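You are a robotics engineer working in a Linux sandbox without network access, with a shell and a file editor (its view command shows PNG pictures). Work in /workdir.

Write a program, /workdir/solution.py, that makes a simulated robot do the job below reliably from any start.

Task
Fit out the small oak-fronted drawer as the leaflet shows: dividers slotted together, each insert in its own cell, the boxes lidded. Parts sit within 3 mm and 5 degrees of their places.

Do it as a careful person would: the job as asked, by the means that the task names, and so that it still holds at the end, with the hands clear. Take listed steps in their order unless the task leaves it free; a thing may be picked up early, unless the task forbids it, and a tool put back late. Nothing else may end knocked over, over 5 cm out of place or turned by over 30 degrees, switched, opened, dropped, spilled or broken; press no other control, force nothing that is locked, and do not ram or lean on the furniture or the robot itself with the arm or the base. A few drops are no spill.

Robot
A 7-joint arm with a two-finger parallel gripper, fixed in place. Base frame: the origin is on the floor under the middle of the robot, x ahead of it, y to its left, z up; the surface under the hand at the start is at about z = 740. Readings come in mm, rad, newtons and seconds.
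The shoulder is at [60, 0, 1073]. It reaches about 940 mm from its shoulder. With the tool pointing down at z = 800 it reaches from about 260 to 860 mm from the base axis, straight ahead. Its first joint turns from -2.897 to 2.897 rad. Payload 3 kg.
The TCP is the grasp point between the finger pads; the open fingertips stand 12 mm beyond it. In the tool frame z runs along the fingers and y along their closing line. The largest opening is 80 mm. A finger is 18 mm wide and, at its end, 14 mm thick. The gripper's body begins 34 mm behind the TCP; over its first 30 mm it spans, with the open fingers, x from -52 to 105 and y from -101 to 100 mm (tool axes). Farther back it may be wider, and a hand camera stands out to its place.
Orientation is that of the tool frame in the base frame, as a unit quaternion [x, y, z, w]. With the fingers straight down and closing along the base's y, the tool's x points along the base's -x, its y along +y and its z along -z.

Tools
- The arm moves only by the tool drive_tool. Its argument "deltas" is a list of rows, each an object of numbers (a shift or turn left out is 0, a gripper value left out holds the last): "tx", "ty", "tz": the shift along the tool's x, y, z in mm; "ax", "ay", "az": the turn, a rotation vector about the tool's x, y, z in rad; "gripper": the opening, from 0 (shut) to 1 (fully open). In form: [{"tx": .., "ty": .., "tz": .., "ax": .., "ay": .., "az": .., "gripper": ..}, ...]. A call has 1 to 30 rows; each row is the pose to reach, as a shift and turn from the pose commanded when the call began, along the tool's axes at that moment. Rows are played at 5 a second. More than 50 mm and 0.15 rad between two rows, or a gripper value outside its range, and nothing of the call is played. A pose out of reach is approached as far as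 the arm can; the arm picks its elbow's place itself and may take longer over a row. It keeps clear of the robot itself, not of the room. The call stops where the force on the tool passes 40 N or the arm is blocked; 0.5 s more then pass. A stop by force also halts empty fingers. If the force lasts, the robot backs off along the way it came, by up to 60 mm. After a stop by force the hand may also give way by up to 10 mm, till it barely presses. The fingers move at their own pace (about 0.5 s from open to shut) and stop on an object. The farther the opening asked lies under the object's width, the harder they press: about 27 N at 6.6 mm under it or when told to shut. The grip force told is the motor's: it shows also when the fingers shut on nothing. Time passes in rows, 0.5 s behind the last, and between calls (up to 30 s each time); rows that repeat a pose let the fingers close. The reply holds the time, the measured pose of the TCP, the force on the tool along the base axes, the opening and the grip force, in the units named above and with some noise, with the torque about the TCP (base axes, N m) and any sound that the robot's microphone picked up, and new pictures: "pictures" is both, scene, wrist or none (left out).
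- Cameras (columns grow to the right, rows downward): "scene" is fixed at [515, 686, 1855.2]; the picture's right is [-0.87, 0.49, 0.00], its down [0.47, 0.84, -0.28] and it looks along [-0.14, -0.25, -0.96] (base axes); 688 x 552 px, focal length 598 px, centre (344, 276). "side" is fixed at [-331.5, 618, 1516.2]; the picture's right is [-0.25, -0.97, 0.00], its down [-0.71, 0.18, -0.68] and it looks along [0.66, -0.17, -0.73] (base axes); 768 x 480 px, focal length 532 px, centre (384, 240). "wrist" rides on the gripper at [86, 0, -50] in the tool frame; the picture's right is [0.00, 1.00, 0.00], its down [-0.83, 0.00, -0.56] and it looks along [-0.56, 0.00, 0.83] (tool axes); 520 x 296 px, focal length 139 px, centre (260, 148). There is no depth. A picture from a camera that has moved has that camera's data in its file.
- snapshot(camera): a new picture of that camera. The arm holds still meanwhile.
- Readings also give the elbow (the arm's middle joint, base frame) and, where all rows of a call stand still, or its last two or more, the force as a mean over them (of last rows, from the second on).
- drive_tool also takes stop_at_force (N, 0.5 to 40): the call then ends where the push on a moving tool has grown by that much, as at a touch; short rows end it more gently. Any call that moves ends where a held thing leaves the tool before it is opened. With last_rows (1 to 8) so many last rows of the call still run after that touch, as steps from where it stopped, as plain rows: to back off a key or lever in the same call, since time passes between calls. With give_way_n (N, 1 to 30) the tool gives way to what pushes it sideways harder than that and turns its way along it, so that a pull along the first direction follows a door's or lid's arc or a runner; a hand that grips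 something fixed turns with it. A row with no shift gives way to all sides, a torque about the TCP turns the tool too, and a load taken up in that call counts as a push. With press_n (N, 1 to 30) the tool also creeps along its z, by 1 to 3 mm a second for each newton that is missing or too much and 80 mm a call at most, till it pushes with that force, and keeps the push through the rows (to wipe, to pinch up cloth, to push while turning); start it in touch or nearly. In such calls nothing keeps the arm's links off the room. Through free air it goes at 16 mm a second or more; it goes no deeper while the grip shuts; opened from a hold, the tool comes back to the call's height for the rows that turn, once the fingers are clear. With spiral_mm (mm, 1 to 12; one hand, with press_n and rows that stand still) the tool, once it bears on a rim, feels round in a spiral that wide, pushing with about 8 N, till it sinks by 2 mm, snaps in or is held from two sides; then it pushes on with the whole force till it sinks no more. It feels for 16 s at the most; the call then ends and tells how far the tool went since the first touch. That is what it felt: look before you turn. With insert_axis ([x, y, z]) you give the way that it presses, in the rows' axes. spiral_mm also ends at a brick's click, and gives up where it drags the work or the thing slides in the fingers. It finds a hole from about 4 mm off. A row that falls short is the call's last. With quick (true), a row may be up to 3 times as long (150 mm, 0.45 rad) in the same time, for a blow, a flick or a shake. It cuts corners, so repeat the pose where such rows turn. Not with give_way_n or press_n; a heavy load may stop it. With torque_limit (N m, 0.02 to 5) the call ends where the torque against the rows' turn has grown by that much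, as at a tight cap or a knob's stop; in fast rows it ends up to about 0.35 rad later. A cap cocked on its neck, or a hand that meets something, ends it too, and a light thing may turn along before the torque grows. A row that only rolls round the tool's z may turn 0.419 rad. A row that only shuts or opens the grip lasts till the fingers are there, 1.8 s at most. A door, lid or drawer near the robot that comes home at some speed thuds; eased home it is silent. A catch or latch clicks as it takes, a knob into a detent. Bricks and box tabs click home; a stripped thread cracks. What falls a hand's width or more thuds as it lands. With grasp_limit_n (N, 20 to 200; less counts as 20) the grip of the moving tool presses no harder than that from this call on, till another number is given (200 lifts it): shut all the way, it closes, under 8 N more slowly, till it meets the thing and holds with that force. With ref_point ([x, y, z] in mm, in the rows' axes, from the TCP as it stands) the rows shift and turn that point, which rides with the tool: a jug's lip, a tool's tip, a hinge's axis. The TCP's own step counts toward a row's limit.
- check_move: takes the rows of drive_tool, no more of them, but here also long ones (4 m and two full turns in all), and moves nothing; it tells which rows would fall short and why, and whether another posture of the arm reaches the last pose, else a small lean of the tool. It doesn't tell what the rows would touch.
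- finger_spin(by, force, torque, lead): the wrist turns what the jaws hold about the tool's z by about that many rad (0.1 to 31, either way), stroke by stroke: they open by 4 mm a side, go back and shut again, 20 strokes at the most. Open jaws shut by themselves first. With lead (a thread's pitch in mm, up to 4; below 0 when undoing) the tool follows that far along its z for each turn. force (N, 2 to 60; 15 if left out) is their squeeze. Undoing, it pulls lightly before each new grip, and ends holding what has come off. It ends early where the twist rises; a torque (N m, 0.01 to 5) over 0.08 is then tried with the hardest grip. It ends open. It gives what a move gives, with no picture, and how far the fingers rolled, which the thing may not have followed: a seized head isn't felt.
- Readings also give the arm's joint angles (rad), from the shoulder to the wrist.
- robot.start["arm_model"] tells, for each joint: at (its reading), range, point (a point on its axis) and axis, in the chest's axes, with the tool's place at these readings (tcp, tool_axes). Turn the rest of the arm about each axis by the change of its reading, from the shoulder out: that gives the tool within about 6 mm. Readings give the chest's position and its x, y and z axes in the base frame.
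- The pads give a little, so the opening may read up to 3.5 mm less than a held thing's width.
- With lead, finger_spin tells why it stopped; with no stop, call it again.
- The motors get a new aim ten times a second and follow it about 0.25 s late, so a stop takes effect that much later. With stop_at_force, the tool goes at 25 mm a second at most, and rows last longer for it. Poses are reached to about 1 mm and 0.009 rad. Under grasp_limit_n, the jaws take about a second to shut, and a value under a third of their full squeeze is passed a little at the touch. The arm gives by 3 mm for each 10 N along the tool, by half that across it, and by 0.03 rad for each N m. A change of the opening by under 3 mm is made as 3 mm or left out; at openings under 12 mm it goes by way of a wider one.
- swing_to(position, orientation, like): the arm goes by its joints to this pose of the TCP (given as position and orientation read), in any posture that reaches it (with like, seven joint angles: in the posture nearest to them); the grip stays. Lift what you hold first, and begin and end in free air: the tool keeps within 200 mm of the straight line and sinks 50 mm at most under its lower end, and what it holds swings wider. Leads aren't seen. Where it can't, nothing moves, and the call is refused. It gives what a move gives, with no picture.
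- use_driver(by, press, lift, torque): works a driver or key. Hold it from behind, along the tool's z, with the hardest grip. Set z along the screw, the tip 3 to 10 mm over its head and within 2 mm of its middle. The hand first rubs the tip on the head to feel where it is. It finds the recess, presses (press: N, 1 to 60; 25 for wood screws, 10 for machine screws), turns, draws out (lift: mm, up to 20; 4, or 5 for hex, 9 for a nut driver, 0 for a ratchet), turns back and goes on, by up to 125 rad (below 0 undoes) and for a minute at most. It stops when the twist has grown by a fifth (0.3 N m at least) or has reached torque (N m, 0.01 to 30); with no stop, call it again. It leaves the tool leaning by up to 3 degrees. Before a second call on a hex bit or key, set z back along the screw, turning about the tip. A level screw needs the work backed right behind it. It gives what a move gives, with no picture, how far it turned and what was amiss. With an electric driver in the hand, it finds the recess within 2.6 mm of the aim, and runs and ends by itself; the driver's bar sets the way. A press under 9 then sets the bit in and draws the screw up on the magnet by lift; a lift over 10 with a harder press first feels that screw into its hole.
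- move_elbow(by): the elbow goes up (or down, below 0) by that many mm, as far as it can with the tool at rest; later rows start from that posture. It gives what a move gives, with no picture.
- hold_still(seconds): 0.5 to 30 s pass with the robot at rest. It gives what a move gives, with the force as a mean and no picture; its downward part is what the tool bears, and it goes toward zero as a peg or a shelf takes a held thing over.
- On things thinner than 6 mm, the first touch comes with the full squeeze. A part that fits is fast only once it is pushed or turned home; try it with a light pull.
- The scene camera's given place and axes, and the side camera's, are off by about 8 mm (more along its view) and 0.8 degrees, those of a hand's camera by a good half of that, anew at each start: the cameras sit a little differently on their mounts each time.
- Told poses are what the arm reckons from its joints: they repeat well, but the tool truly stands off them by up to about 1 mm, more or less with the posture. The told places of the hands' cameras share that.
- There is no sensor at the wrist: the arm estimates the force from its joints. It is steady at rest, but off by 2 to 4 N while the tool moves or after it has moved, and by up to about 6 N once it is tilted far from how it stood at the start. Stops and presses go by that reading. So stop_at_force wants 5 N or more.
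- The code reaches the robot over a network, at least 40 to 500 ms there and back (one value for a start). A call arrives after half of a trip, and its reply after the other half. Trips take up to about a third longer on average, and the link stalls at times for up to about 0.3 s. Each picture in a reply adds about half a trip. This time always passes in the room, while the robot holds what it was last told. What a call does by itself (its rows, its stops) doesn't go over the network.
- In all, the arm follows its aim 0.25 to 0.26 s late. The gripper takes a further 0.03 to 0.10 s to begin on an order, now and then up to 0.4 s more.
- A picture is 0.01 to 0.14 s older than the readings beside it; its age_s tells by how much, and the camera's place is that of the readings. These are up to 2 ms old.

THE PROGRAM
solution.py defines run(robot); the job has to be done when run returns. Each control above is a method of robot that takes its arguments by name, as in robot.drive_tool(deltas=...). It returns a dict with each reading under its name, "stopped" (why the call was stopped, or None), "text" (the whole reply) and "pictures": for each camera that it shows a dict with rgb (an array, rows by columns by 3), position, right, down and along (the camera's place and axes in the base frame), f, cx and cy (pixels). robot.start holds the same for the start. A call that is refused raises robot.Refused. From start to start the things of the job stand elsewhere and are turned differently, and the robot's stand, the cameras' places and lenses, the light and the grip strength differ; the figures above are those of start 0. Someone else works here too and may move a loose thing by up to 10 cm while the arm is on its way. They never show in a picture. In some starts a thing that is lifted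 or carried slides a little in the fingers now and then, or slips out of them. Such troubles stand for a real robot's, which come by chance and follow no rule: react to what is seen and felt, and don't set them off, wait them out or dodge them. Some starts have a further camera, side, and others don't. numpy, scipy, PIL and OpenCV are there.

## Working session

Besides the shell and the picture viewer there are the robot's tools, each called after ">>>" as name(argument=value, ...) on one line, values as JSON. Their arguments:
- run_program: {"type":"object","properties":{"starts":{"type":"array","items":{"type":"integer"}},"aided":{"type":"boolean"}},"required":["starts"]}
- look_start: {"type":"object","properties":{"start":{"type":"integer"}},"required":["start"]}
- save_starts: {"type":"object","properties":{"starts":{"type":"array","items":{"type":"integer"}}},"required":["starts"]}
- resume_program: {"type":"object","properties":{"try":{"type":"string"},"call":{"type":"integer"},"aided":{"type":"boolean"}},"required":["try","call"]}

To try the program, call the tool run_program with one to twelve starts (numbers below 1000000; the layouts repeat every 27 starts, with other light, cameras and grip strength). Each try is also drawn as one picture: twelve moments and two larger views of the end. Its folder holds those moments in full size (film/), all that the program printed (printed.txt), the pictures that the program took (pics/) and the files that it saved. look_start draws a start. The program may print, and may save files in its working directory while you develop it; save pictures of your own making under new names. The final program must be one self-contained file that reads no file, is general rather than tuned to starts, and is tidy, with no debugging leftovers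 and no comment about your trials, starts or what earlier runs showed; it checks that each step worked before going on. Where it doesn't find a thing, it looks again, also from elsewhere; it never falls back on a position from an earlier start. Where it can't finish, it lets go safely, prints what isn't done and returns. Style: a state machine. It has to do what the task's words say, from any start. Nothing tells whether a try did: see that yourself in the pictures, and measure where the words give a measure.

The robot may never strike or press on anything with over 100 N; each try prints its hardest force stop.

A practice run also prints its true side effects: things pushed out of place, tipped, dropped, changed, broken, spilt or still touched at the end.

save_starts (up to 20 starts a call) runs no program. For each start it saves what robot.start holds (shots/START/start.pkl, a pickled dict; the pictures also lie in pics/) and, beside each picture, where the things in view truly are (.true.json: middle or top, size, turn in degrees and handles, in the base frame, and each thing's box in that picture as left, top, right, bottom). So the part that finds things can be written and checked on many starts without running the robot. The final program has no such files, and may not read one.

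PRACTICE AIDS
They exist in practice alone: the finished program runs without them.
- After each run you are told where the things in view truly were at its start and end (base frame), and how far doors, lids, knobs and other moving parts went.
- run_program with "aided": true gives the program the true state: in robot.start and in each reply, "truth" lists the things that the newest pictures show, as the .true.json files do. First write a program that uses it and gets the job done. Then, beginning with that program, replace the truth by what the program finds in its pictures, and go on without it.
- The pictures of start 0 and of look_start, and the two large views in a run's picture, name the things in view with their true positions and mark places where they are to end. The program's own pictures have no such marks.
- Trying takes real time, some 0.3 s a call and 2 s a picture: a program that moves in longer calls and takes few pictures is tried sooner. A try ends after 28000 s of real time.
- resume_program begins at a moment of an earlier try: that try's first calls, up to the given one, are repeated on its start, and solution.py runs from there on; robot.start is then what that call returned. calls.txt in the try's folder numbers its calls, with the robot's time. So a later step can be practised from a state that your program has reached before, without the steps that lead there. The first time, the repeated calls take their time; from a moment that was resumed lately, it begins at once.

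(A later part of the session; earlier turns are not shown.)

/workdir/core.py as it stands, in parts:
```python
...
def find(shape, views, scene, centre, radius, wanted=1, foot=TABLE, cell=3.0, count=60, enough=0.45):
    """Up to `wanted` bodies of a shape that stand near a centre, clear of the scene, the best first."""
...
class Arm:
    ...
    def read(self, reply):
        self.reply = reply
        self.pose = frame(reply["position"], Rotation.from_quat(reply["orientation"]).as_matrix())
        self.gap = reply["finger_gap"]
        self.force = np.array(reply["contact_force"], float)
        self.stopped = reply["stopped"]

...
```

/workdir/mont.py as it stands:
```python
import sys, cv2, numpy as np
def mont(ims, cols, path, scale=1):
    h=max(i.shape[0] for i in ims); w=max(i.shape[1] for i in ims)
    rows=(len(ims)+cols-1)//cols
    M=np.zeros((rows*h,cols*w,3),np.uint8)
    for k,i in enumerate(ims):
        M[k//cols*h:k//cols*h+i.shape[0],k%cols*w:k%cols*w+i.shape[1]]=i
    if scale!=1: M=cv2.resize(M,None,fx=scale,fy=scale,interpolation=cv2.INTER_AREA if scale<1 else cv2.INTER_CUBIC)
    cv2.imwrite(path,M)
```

```bash
cd /workdir && for s in 27 48 50 42; do echo == $s; awk '/^plan lid at \(33/{f=1} f{print} /CAUGHT|^sits/{if(f) exit}' runs/017_start$s/dbg.txt | grep -v "^STATE\|^approach\|^settle" | cut -c1-170 | sed 's/  */ /g'; done
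```

```text
== 27
plan lid at (33, -66) [379.6 220.8 740. ] (38, 90, 2.375046083848556, None) tilt 0.0 margin 133.46
 pic 94
grasp 0.38 [-2.14 0.76 0.57 4.07 1.27 -9.97]
 pic 95
grasp 0.4 [-0.07 -0.13 -0.1 4.33 1.14 -5.45]
gap 14.8 [-0.5 -1. -0.3] 34.2
in hand 0.58 [-0.09 0.04 -0.18 0.87 -1.03 -5.77] 0.6 [ -0.02 0.07 -0.5 1.53 -19.4 -6.95] 
 pic 96
sight 0.74 [ 0.33 0.24 -0.17 0.81 -1.25 1.48]
 pic 97
align 0 [ 1. -0.35 27.23 -0.85 -0.91 -0.95]
in hand 0.61 [-0.14 0.06 0.08 -0.12 -1. 0.03] 0.62 [-0.09 0.07 -0.04 -0.57 -7.92 -0.5 ] 
 pic 98
sight 0.73 [ 0.1 0.2 -0.23 -0.33 -1.01 1.5 ]
 pic 99
align 0 [ 1.49 1.56 -0.36 -0.74 1.22 2.52]
lower 6.33 [-0.2 -1.4 0.8] stopped in row 4: the force on the tool 
lower 6.33 [-2.7 -2.1 1.2] stopped in row 3: the force on the tool 
insert 4.33 drop 0.0 [-2.7 -2.1 1.2] 14.8
CAUGHT lid 0 8.0 0.0
== 48
plan lid at (33, -66) [667.82 86.06 740. ] (38, 90, 2.8331946666096934, None) tilt 0.0 margin 130.46
 pic 214
grasp 0.63 [ -0.27 -0.06 0.42 -0.64 4.58 -11.14]
gap 14.8 [-1.7 0.6 -0.4] 22.7
in hand 0.57 [ -0.38 -0.18 -0.12 0.36 -0.26 -13.25] 0.64 [ -0.16 0.09 0.36 4.31 -79.55 -31.54] 
 pic 215
sight 0.76 [-0.28 0.92 0.41 -0.03 1.83 0.51]
 pic 216
align 0 [ 0.03 0.17 26.45 -0.77 0.98 -12.5 ]
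in hand 0.49 [ 1.45 0.52 0.48 0.69 -0.12 4.59] 0.57 [ 1.66 0.48 0.74 8.24 -41.84 -4.8 ] 
 pic 217
sight 0.77 [-0.15 0.99 0.7 -0.02 0.93 -1.11]
 pic 218
align 0 [ 1.93 -0.78 0.72 -3.62 0.58 1.18]
lower 5.03 [-0.3 0.4 1.7] stopped in row 4: the force on the tool 
lower 5.03 [-1.2 0. 0.7] stopped in row 2: the force on the tool 
insert 3.03 drop 0.0 [-1.2 0. 0.7] 14.8
sight 0.68 [ 0.38 0.57 0.72 -0.51 -0.13 0.38]
 pic 219
sits lid at (33, -66) 1 True 0.67 [ 0.75 -2.49 -9.1 ] 0.78 4.77 [ 1.41 -4.56 3.28 -22.84 -28.76 -14.96] col 0.82
== 50
plan lid at (33, -66) [596.3 167.65 740. ] (38, 90, 2.5456784635840184, None) tilt 0.0 margin 152.17
 pic 326
grasp 0.53 [-1.26 -0.21 1.42 0.8 -3.79 -4.8 ]
gap 14.7 [ 0.5 -0.3 3.5] 32.0
in hand 0.62 [-0.77 0.2 -0.12 -0.48 -0.93 -4.63] 0.67 [ 0.02 -0.27 0.06 3.56 16.63 -4.12] 
 pic 327
sight 0.72 [-0.08 0.22 -0.3 0.95 -1.03 -0.8 ]
 pic 328
align 0 [ 2.58 2.63 28.15 -0.95 4.98 -12.7 ]
in hand 0.57 [-1.13 0.57 -0.08 0.75 -0.18 -2.5 ] 0.62 [ 1.92 -1.04 0.11 7.78 37.73 -1.15] 
 pic 329
sight 0.76 [-0.32 0.4 0.2 0.19 0.2 -0.93]
 pic 330
align 0 [-0.8 -0.68 -0.09 -3.25 -2.09 1.2 ]
lower 6.32 [-0.6 1. 3.2] stopped in row 3: the force on the tool 
lower 5.72 [-0.7 1.2 3.1] stopped in row 3: the force on the tool 
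insert 3.72 drop 0.0 [-0.7 1.2 3.1] 15.0
CAUGHT lid 0 9.1 0.0
== 42
plan lid at (33, -66) [578.66 109.73 740. ] (38, 90, 2.311668389770437, None) tilt 0.0 margin 138.18
 pic 198
grasp 0.4 [-1.23 -0.38 0.11 -2.99 4.58 25.51]
gap 15.1 [ 0.1 -1.4 0. ] 23.5
in hand 0.53 [ 0.18 -0.25 0.06 0.91 0.2 31.94] 0.56 [ 0.23 -0.43 -0.11 9.47 4.3 36.87] 
 pic 199
sight 0.6 [-0.17 0.52 0.35 0.62 -1.16 0.79]
 pic 200
align 0 [ 2.57 2.07 28.1 5.8 1.52 24.18]
in hand 0.48 [ 0.12 -0.15 -0.16 0.86 0.24 -9.3 ] 0.51 [ 0.15 -0.56 -0.39 12.49 -9.87 2.51] 
 pic 201
sight 0.64 [-0.52 0.52 0.56 -0.42 -0.54 0.11]
 pic 202
align 0 [ 0.42 0.62 -0.64 -2.9 4.93 2.51]
lower 5.97 [ 0. -0.9 -0.5] stopped in row 4: the force on the tool 
lower 5.67 [-0.1 -1.1 0.3] stopped in row 2: the force on the tool 
insert 3.67 drop 0.0 [-0.1 -1.1 0.3] 15.1
CAUGHT lid 0 9.0 0.0
```

```bash
cd /workdir && rm -f v/a.png; python3 - <<'E'
import glob,cv2
from mont import mont
ims=[]
for s,ns in ((27,(95,98,99)),(48,(214,217,218)),(50,(326,329,330))):
    for n in ns: ims.append(cv2.imread(glob.glob(f'runs/017_start{s}/ov{n:03d}_*')[0])[120:592,260:780])
mont(ims,3,'v/a.png',1.1)
E
```

```text
(no output)
```

View /workdir/v/a.png

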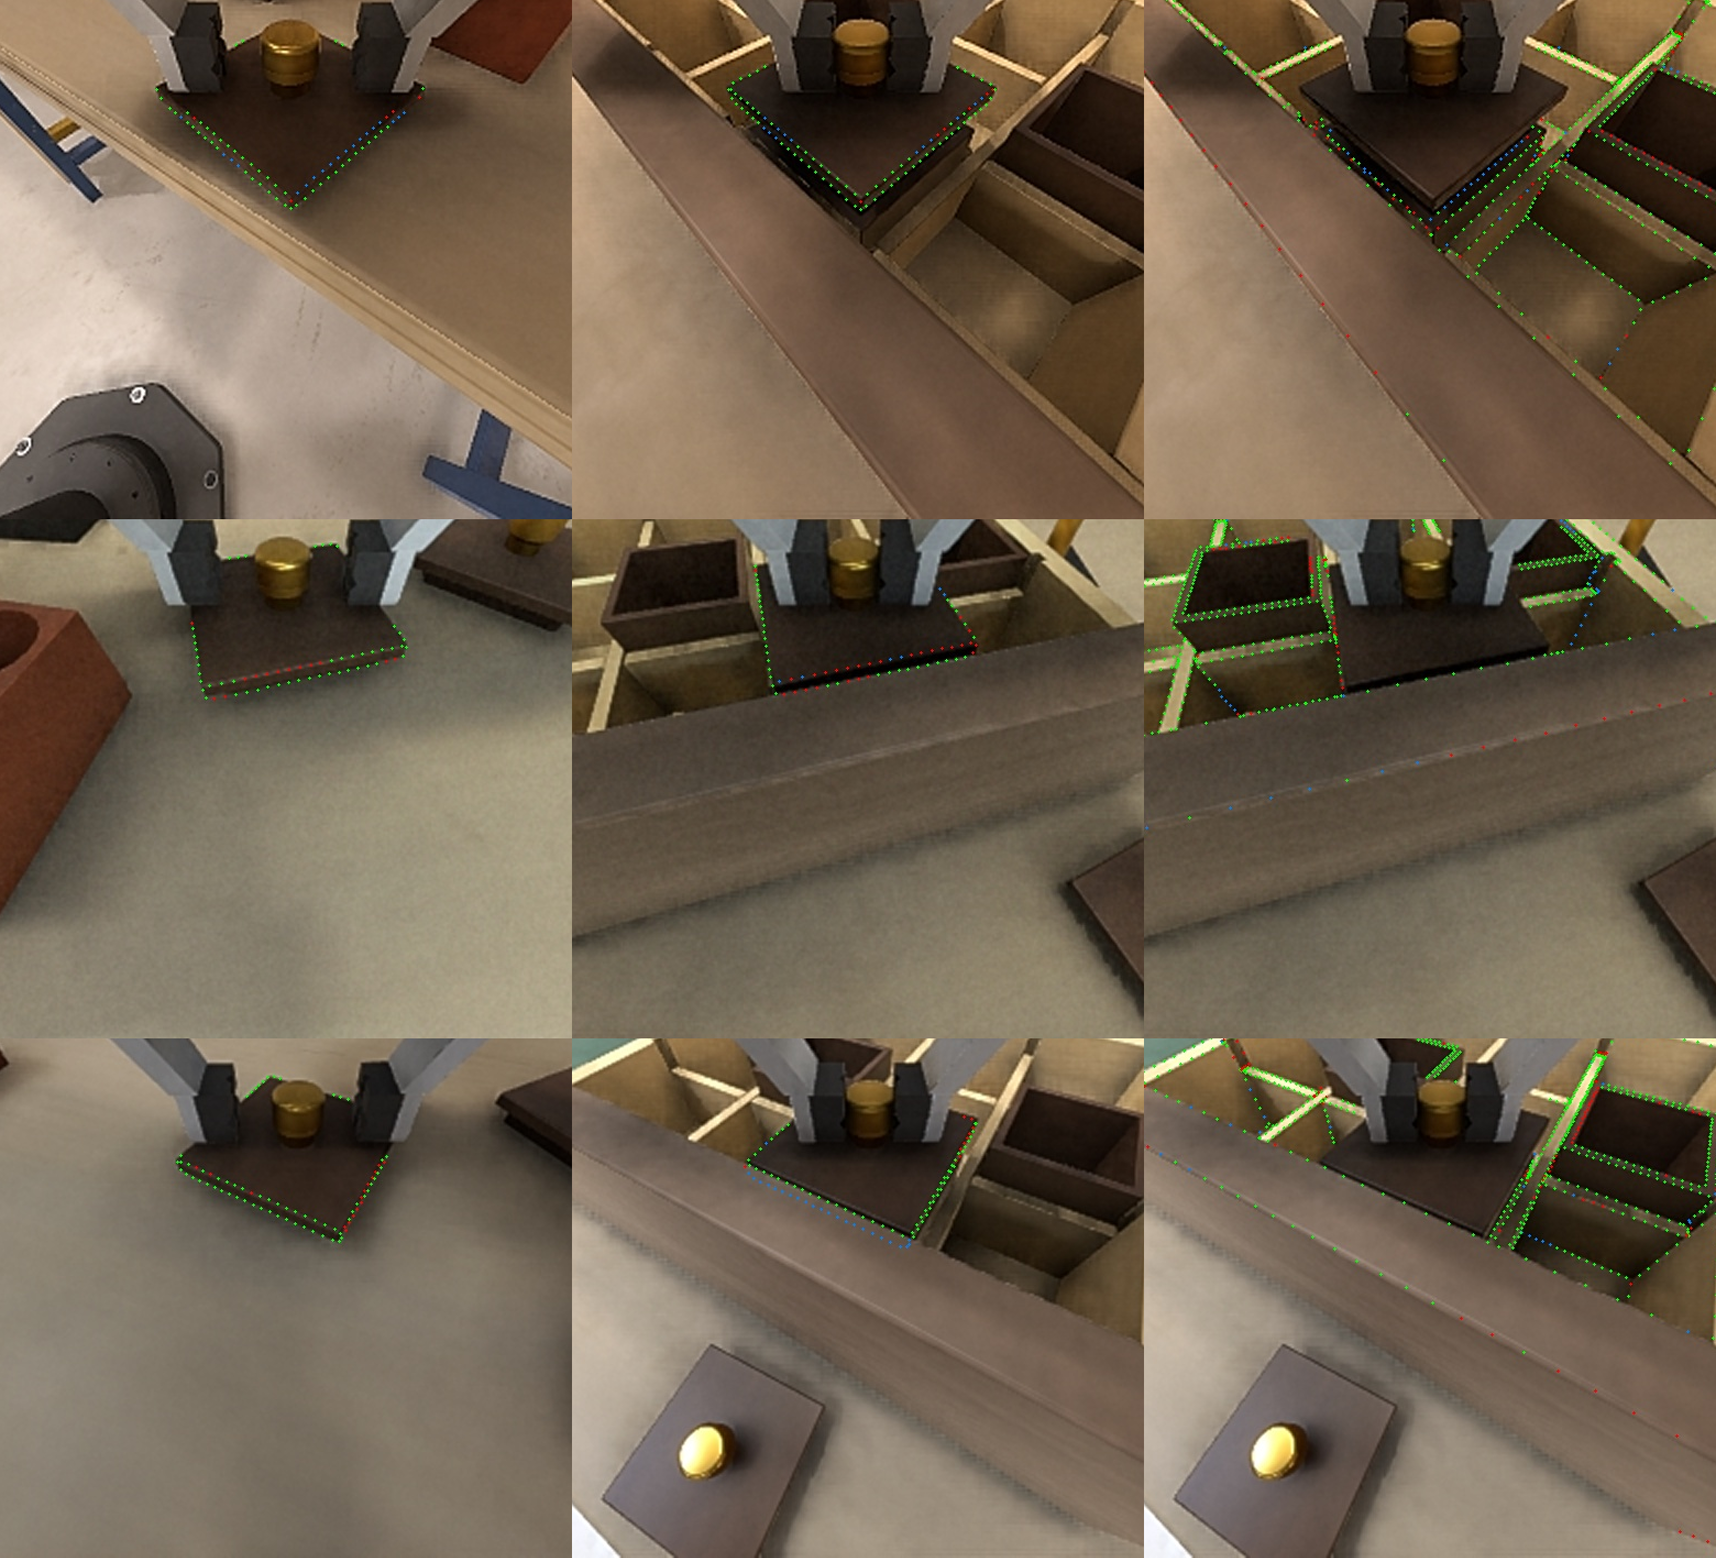

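```bash
cd /workdir && for s in 27 30 40 42 43 48 50 53; do grep -E "^(insert|sits lid)" runs/017_start$s/dbg.txt | grep -B1 "^sits lid" | grep -v "^--" | sed 's/  */ /g; s/drop.*//; s/sits lid at//' | tr '\n' ' ' | sed "s/insert/\n$s/g" | cut -c1-260 | head -9; done; rm -f v/a.png; python3 - <<'E'
import glob,cv2,re
from mont import mont
ims=[]
for s in (53,27):
    t=open(f'runs/017_start{s}/dbg.txt').read()
    for k in ('stand','block','cup'):
        i=t.find('plan '+k)
        if i<0: continue
        j=t.find('in hand',i); n=int(re.search(r'pic (\d+)',t[j:]).group(1)); ims.append(cv2.imread(glob.glob(f'runs/017_start{s}/ov{n:03d}_*')[0])[40:480,320:720])
mont(ims,4,'v/a.png',1.2)
E
```

```text
27 3.37   (33, -66) 1 False 0.57 [-0.22 0.68 -4.13] 0.76 8.14 [ -0.32 0.21 3.28 -145.1 25.54 -3.59] col 0.96  (33, -66) 2 False 0.5 [-0.37 1.15 4.49] 0.68 9.11 [ 0.16 -0.21 4.38 -147.68 -17.69 -11.95] col 0.98 
27 0.2   (33, -66) 1 True 0.56 [ 0.35 -1.37 0.39] 0.82 1.7 [ 0.1 2.62 -0.78 -19.08 12.43 0.04] col 0.96 
27 -0.4   (99, 0) 1 True 0.63 [ 0.19 -1.81 -2.11] 0.66 0.83 [ 0.15 -2.02 -0.3 -14.59 3.6 -0.71] col 0.94 
27 -1.36   (-33, 0) 1 False 0.36 [ 0.83 -0.68 -10.95] 0.56 6.56 [ 2.65 -3.22 1.87 85.86 -77.68 -38.44] col 0.96  (-33, 0) 2 True 0.5 [ 1.04 -0.6 -8.52] 0.57 1.99 [ 1.04 -0.51 -1.25 -2.41 -23.17 -5.83] col 0.98 

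30 -0.48   (33, -66) 1 True 0.48 [1.15 0.2 6.41] 0.72 2.83 [ 0.44 3.29 -2.25 -3.23 -16.6 -9.62] col 0.96 
30 -1.67   (99, 0) 1 True 0.55 [ 0.42 -0.96 3.78] 0.65 2.13 [ 0.25 -1.73 0.22 -34.5 31.88 6.52] col 0.96 
30 -1.53   (-33, 0) 1 False 0.54 [ 1.14 0.12 -0.21] 0.67 15.29 [ -0.87 0.39 8.28 -2.91 246.74 -8.44] col 0.94  (-33, 0) 2 False 0.49 [ 1.22 0.27 -0.54] 0.63 16.74 [ -0.73 0.07 8.56 -38.34 253.59 0.06] col 0.97 

40 -1.11   (33, -66) 1 True 0.59 [ -0.3 -0.89 -16.22] 0.78 3.09 [ -0.21 0.5 -2.48 -2.13 -18.79 -12.1 ] col 0.96 
40 -0.51   (99, 0) 1 True 0.68 [ 0.53 -0.57 -0.54] 0.74 2.28 [ 0.09 -0.54 -1.15 -18.92 20.03 6.91] col 0.96 
40 1.5   (-33, 0) 1 False 0.25 [ 1.04 -0.02 -41.85] 0.59 6.41 [ 1.02 -0.86 -3.26 -62.06 46.62 -113.5 ] col 0.43  (-33, 0) 2 False 0.2 [ 1.14 -0.31 -22.41] 0.45 8.59 [ 1.1 1.38 -7.68 0.57 30.19 -105.46] col 0.35 

42 1.17   (33, -66) 1 False 0.37 [ -0.35 -0.76 -28.88] 0.57 5.16 [ 0.08 -1.82 1.88 -90.9 -22.36 -25.19] col 0.92  (33, -66) 2 True 0.39 [ -0.8 -2.22 -32.45] 0.44 5.52 [ 0.73 -4.68 3.36 -37.7 -37.01 -23.44] col 0.98 
42 -1.6   (99, 0) 1 True 0.49 [ 1.09 -1.02 -4.65] 0.54 1.96 [ 0.77 -1.4 -0.69 -25.48 18.08 2.21] col 0.96 
42 -1.31   (-33, 0) 1 True 0.56 [ 0.45 -1.06 1.38] 0.67 2.56 [-0.05 0.83 -2.33 7.21 -0.57 3.06] col 0.96 

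43 -0.89   (33, -66) 1 False 0.57 [ 1.64 0.42 -1.98] 0.71 5.86 [ 2.52 -2.7 4.71 -34.44 5.23 -1.77] col 0.96  (33, -66) 2 False 0.49 [ -0.21 -0.03 -15.44] 0.66 8.42 [ 2.94 -5.2 6.28 41.9 -32.36 -32.24] col 0.97 
43 -1.0   (33, -66) 1 True 0.57 [ -0.3 -1.14 -18.31] 0.72 2.4 [ -0.07 -0.18 -0. 55.19 -27.04 -27.14] col 0.96 
43 -1.19   (99, 0) 1 False 0.53 [ 1.44 -2.77 -5.38] 0.71 7.97 [ 3.36 -3.23 6.63 41.32 4.65 -13.66] col 0.96  (99, 0) 2 False 0.5 [1.55 0.18 7.05] 0.63 7.74 [ 3.71 -3.41 6.99 22.18 -3.81 -7.73] col 0.98 
43 1.71   (99, 0) 1 True 0.56 [-2.29 0.39 0.87] 0.59 1.26 [ -2.37 0.08 0.61 -18.99 3.7 4.17] col 0.96 
43 -1.2   (-33, 0) 1 True 0.42 [0.64 0.16 4.99] 0.73 2.89 [-0.28 0.81 -2.76 -0.47 -3.81 -2.22] col 0.96 

48 3.03   (33, -66) 1 True 0.67 [ 0.75 -2.49 -9.1 ] 0.78 4.77 [ 1.41 -4.56 3.28 -22.84 -28.76 -14.96] col 0.82 
48 -0.92   (99, 0) 1 True 0.62 [ 0.07 -1.09 1.7 ] 0.66 1.25 [ -0.06 -1.29 -0.42 -18.4 10.14 5.17] col 0.94 
48 -1.16   (-33, 0) 1 True 0.54 [ 0.48 -2.05 5.78] 0.64 3.66 [ 0.37 0.35 -1.76 -53.52 11.37 3.91] col 0.96 

50 2.1   (33, -66) 1 True 0.71 [ 0.16 1.8 -2.1 ] 0.82 0.81 [ 0.23 2.58 0.43 6.89 6.34 -5.63] col 0.96 
50 -1.65   (99, 0) 1 True 0.62 [ 0.45 -1.27 -3.33] 0.67 2.03 [ 0.12 -1.36 -1.01 -18.15 16.75 0.85] col 0.96 
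50 -1.23   (-33, 0) 1 True 0.61 [ 0.62 -0.13 10.43] 0.72 2.24 [ 2.25 -0.3 1.2 5.2 -30.65 7.11] col 0.96 

53 -1.63   (33, -66) 1 True 0.61 [ 0.75 -1.69 -10.13] 0.74 3.58 [ 0.97 -0.97 -1.4 44.91 -29.75 -16.86] col 0.96 
53 0.36   (99, 0) 1 True 0.58 [ -1.93 -0.43 -10.79] 0.62 1.61 [ -2.34 -0.63 -0.45 -24.82 14.96 -3.91] col 0.96 
53 -1.04   (-33, 0) 1 True 0.66 [ 0.22 -1.2 3.94] 0.7 1.39 [ 0.1 -0.7 -1.28 -2.86 -1.12 3.28] col 0.95 
53 0.46   (33, -66) 2 True 0.6 [ 3.12 -1.03 2.65] 0.73 1.4 [ 3.81 -1.26 -0.59 -17.7 -10.11 -0.59] col 0.97  (99, 0) 2 True 0.45 [-1.12 -1.09 -6.25] 0.52 1.52 [-1.45 -1.33 -1.29 -1.41 6.44 -7.34] col 0.97  (-33, 0) 2 True 0.51 [ 0.01 -0.51 2.18] 0.57 0.96 [-0.1
```

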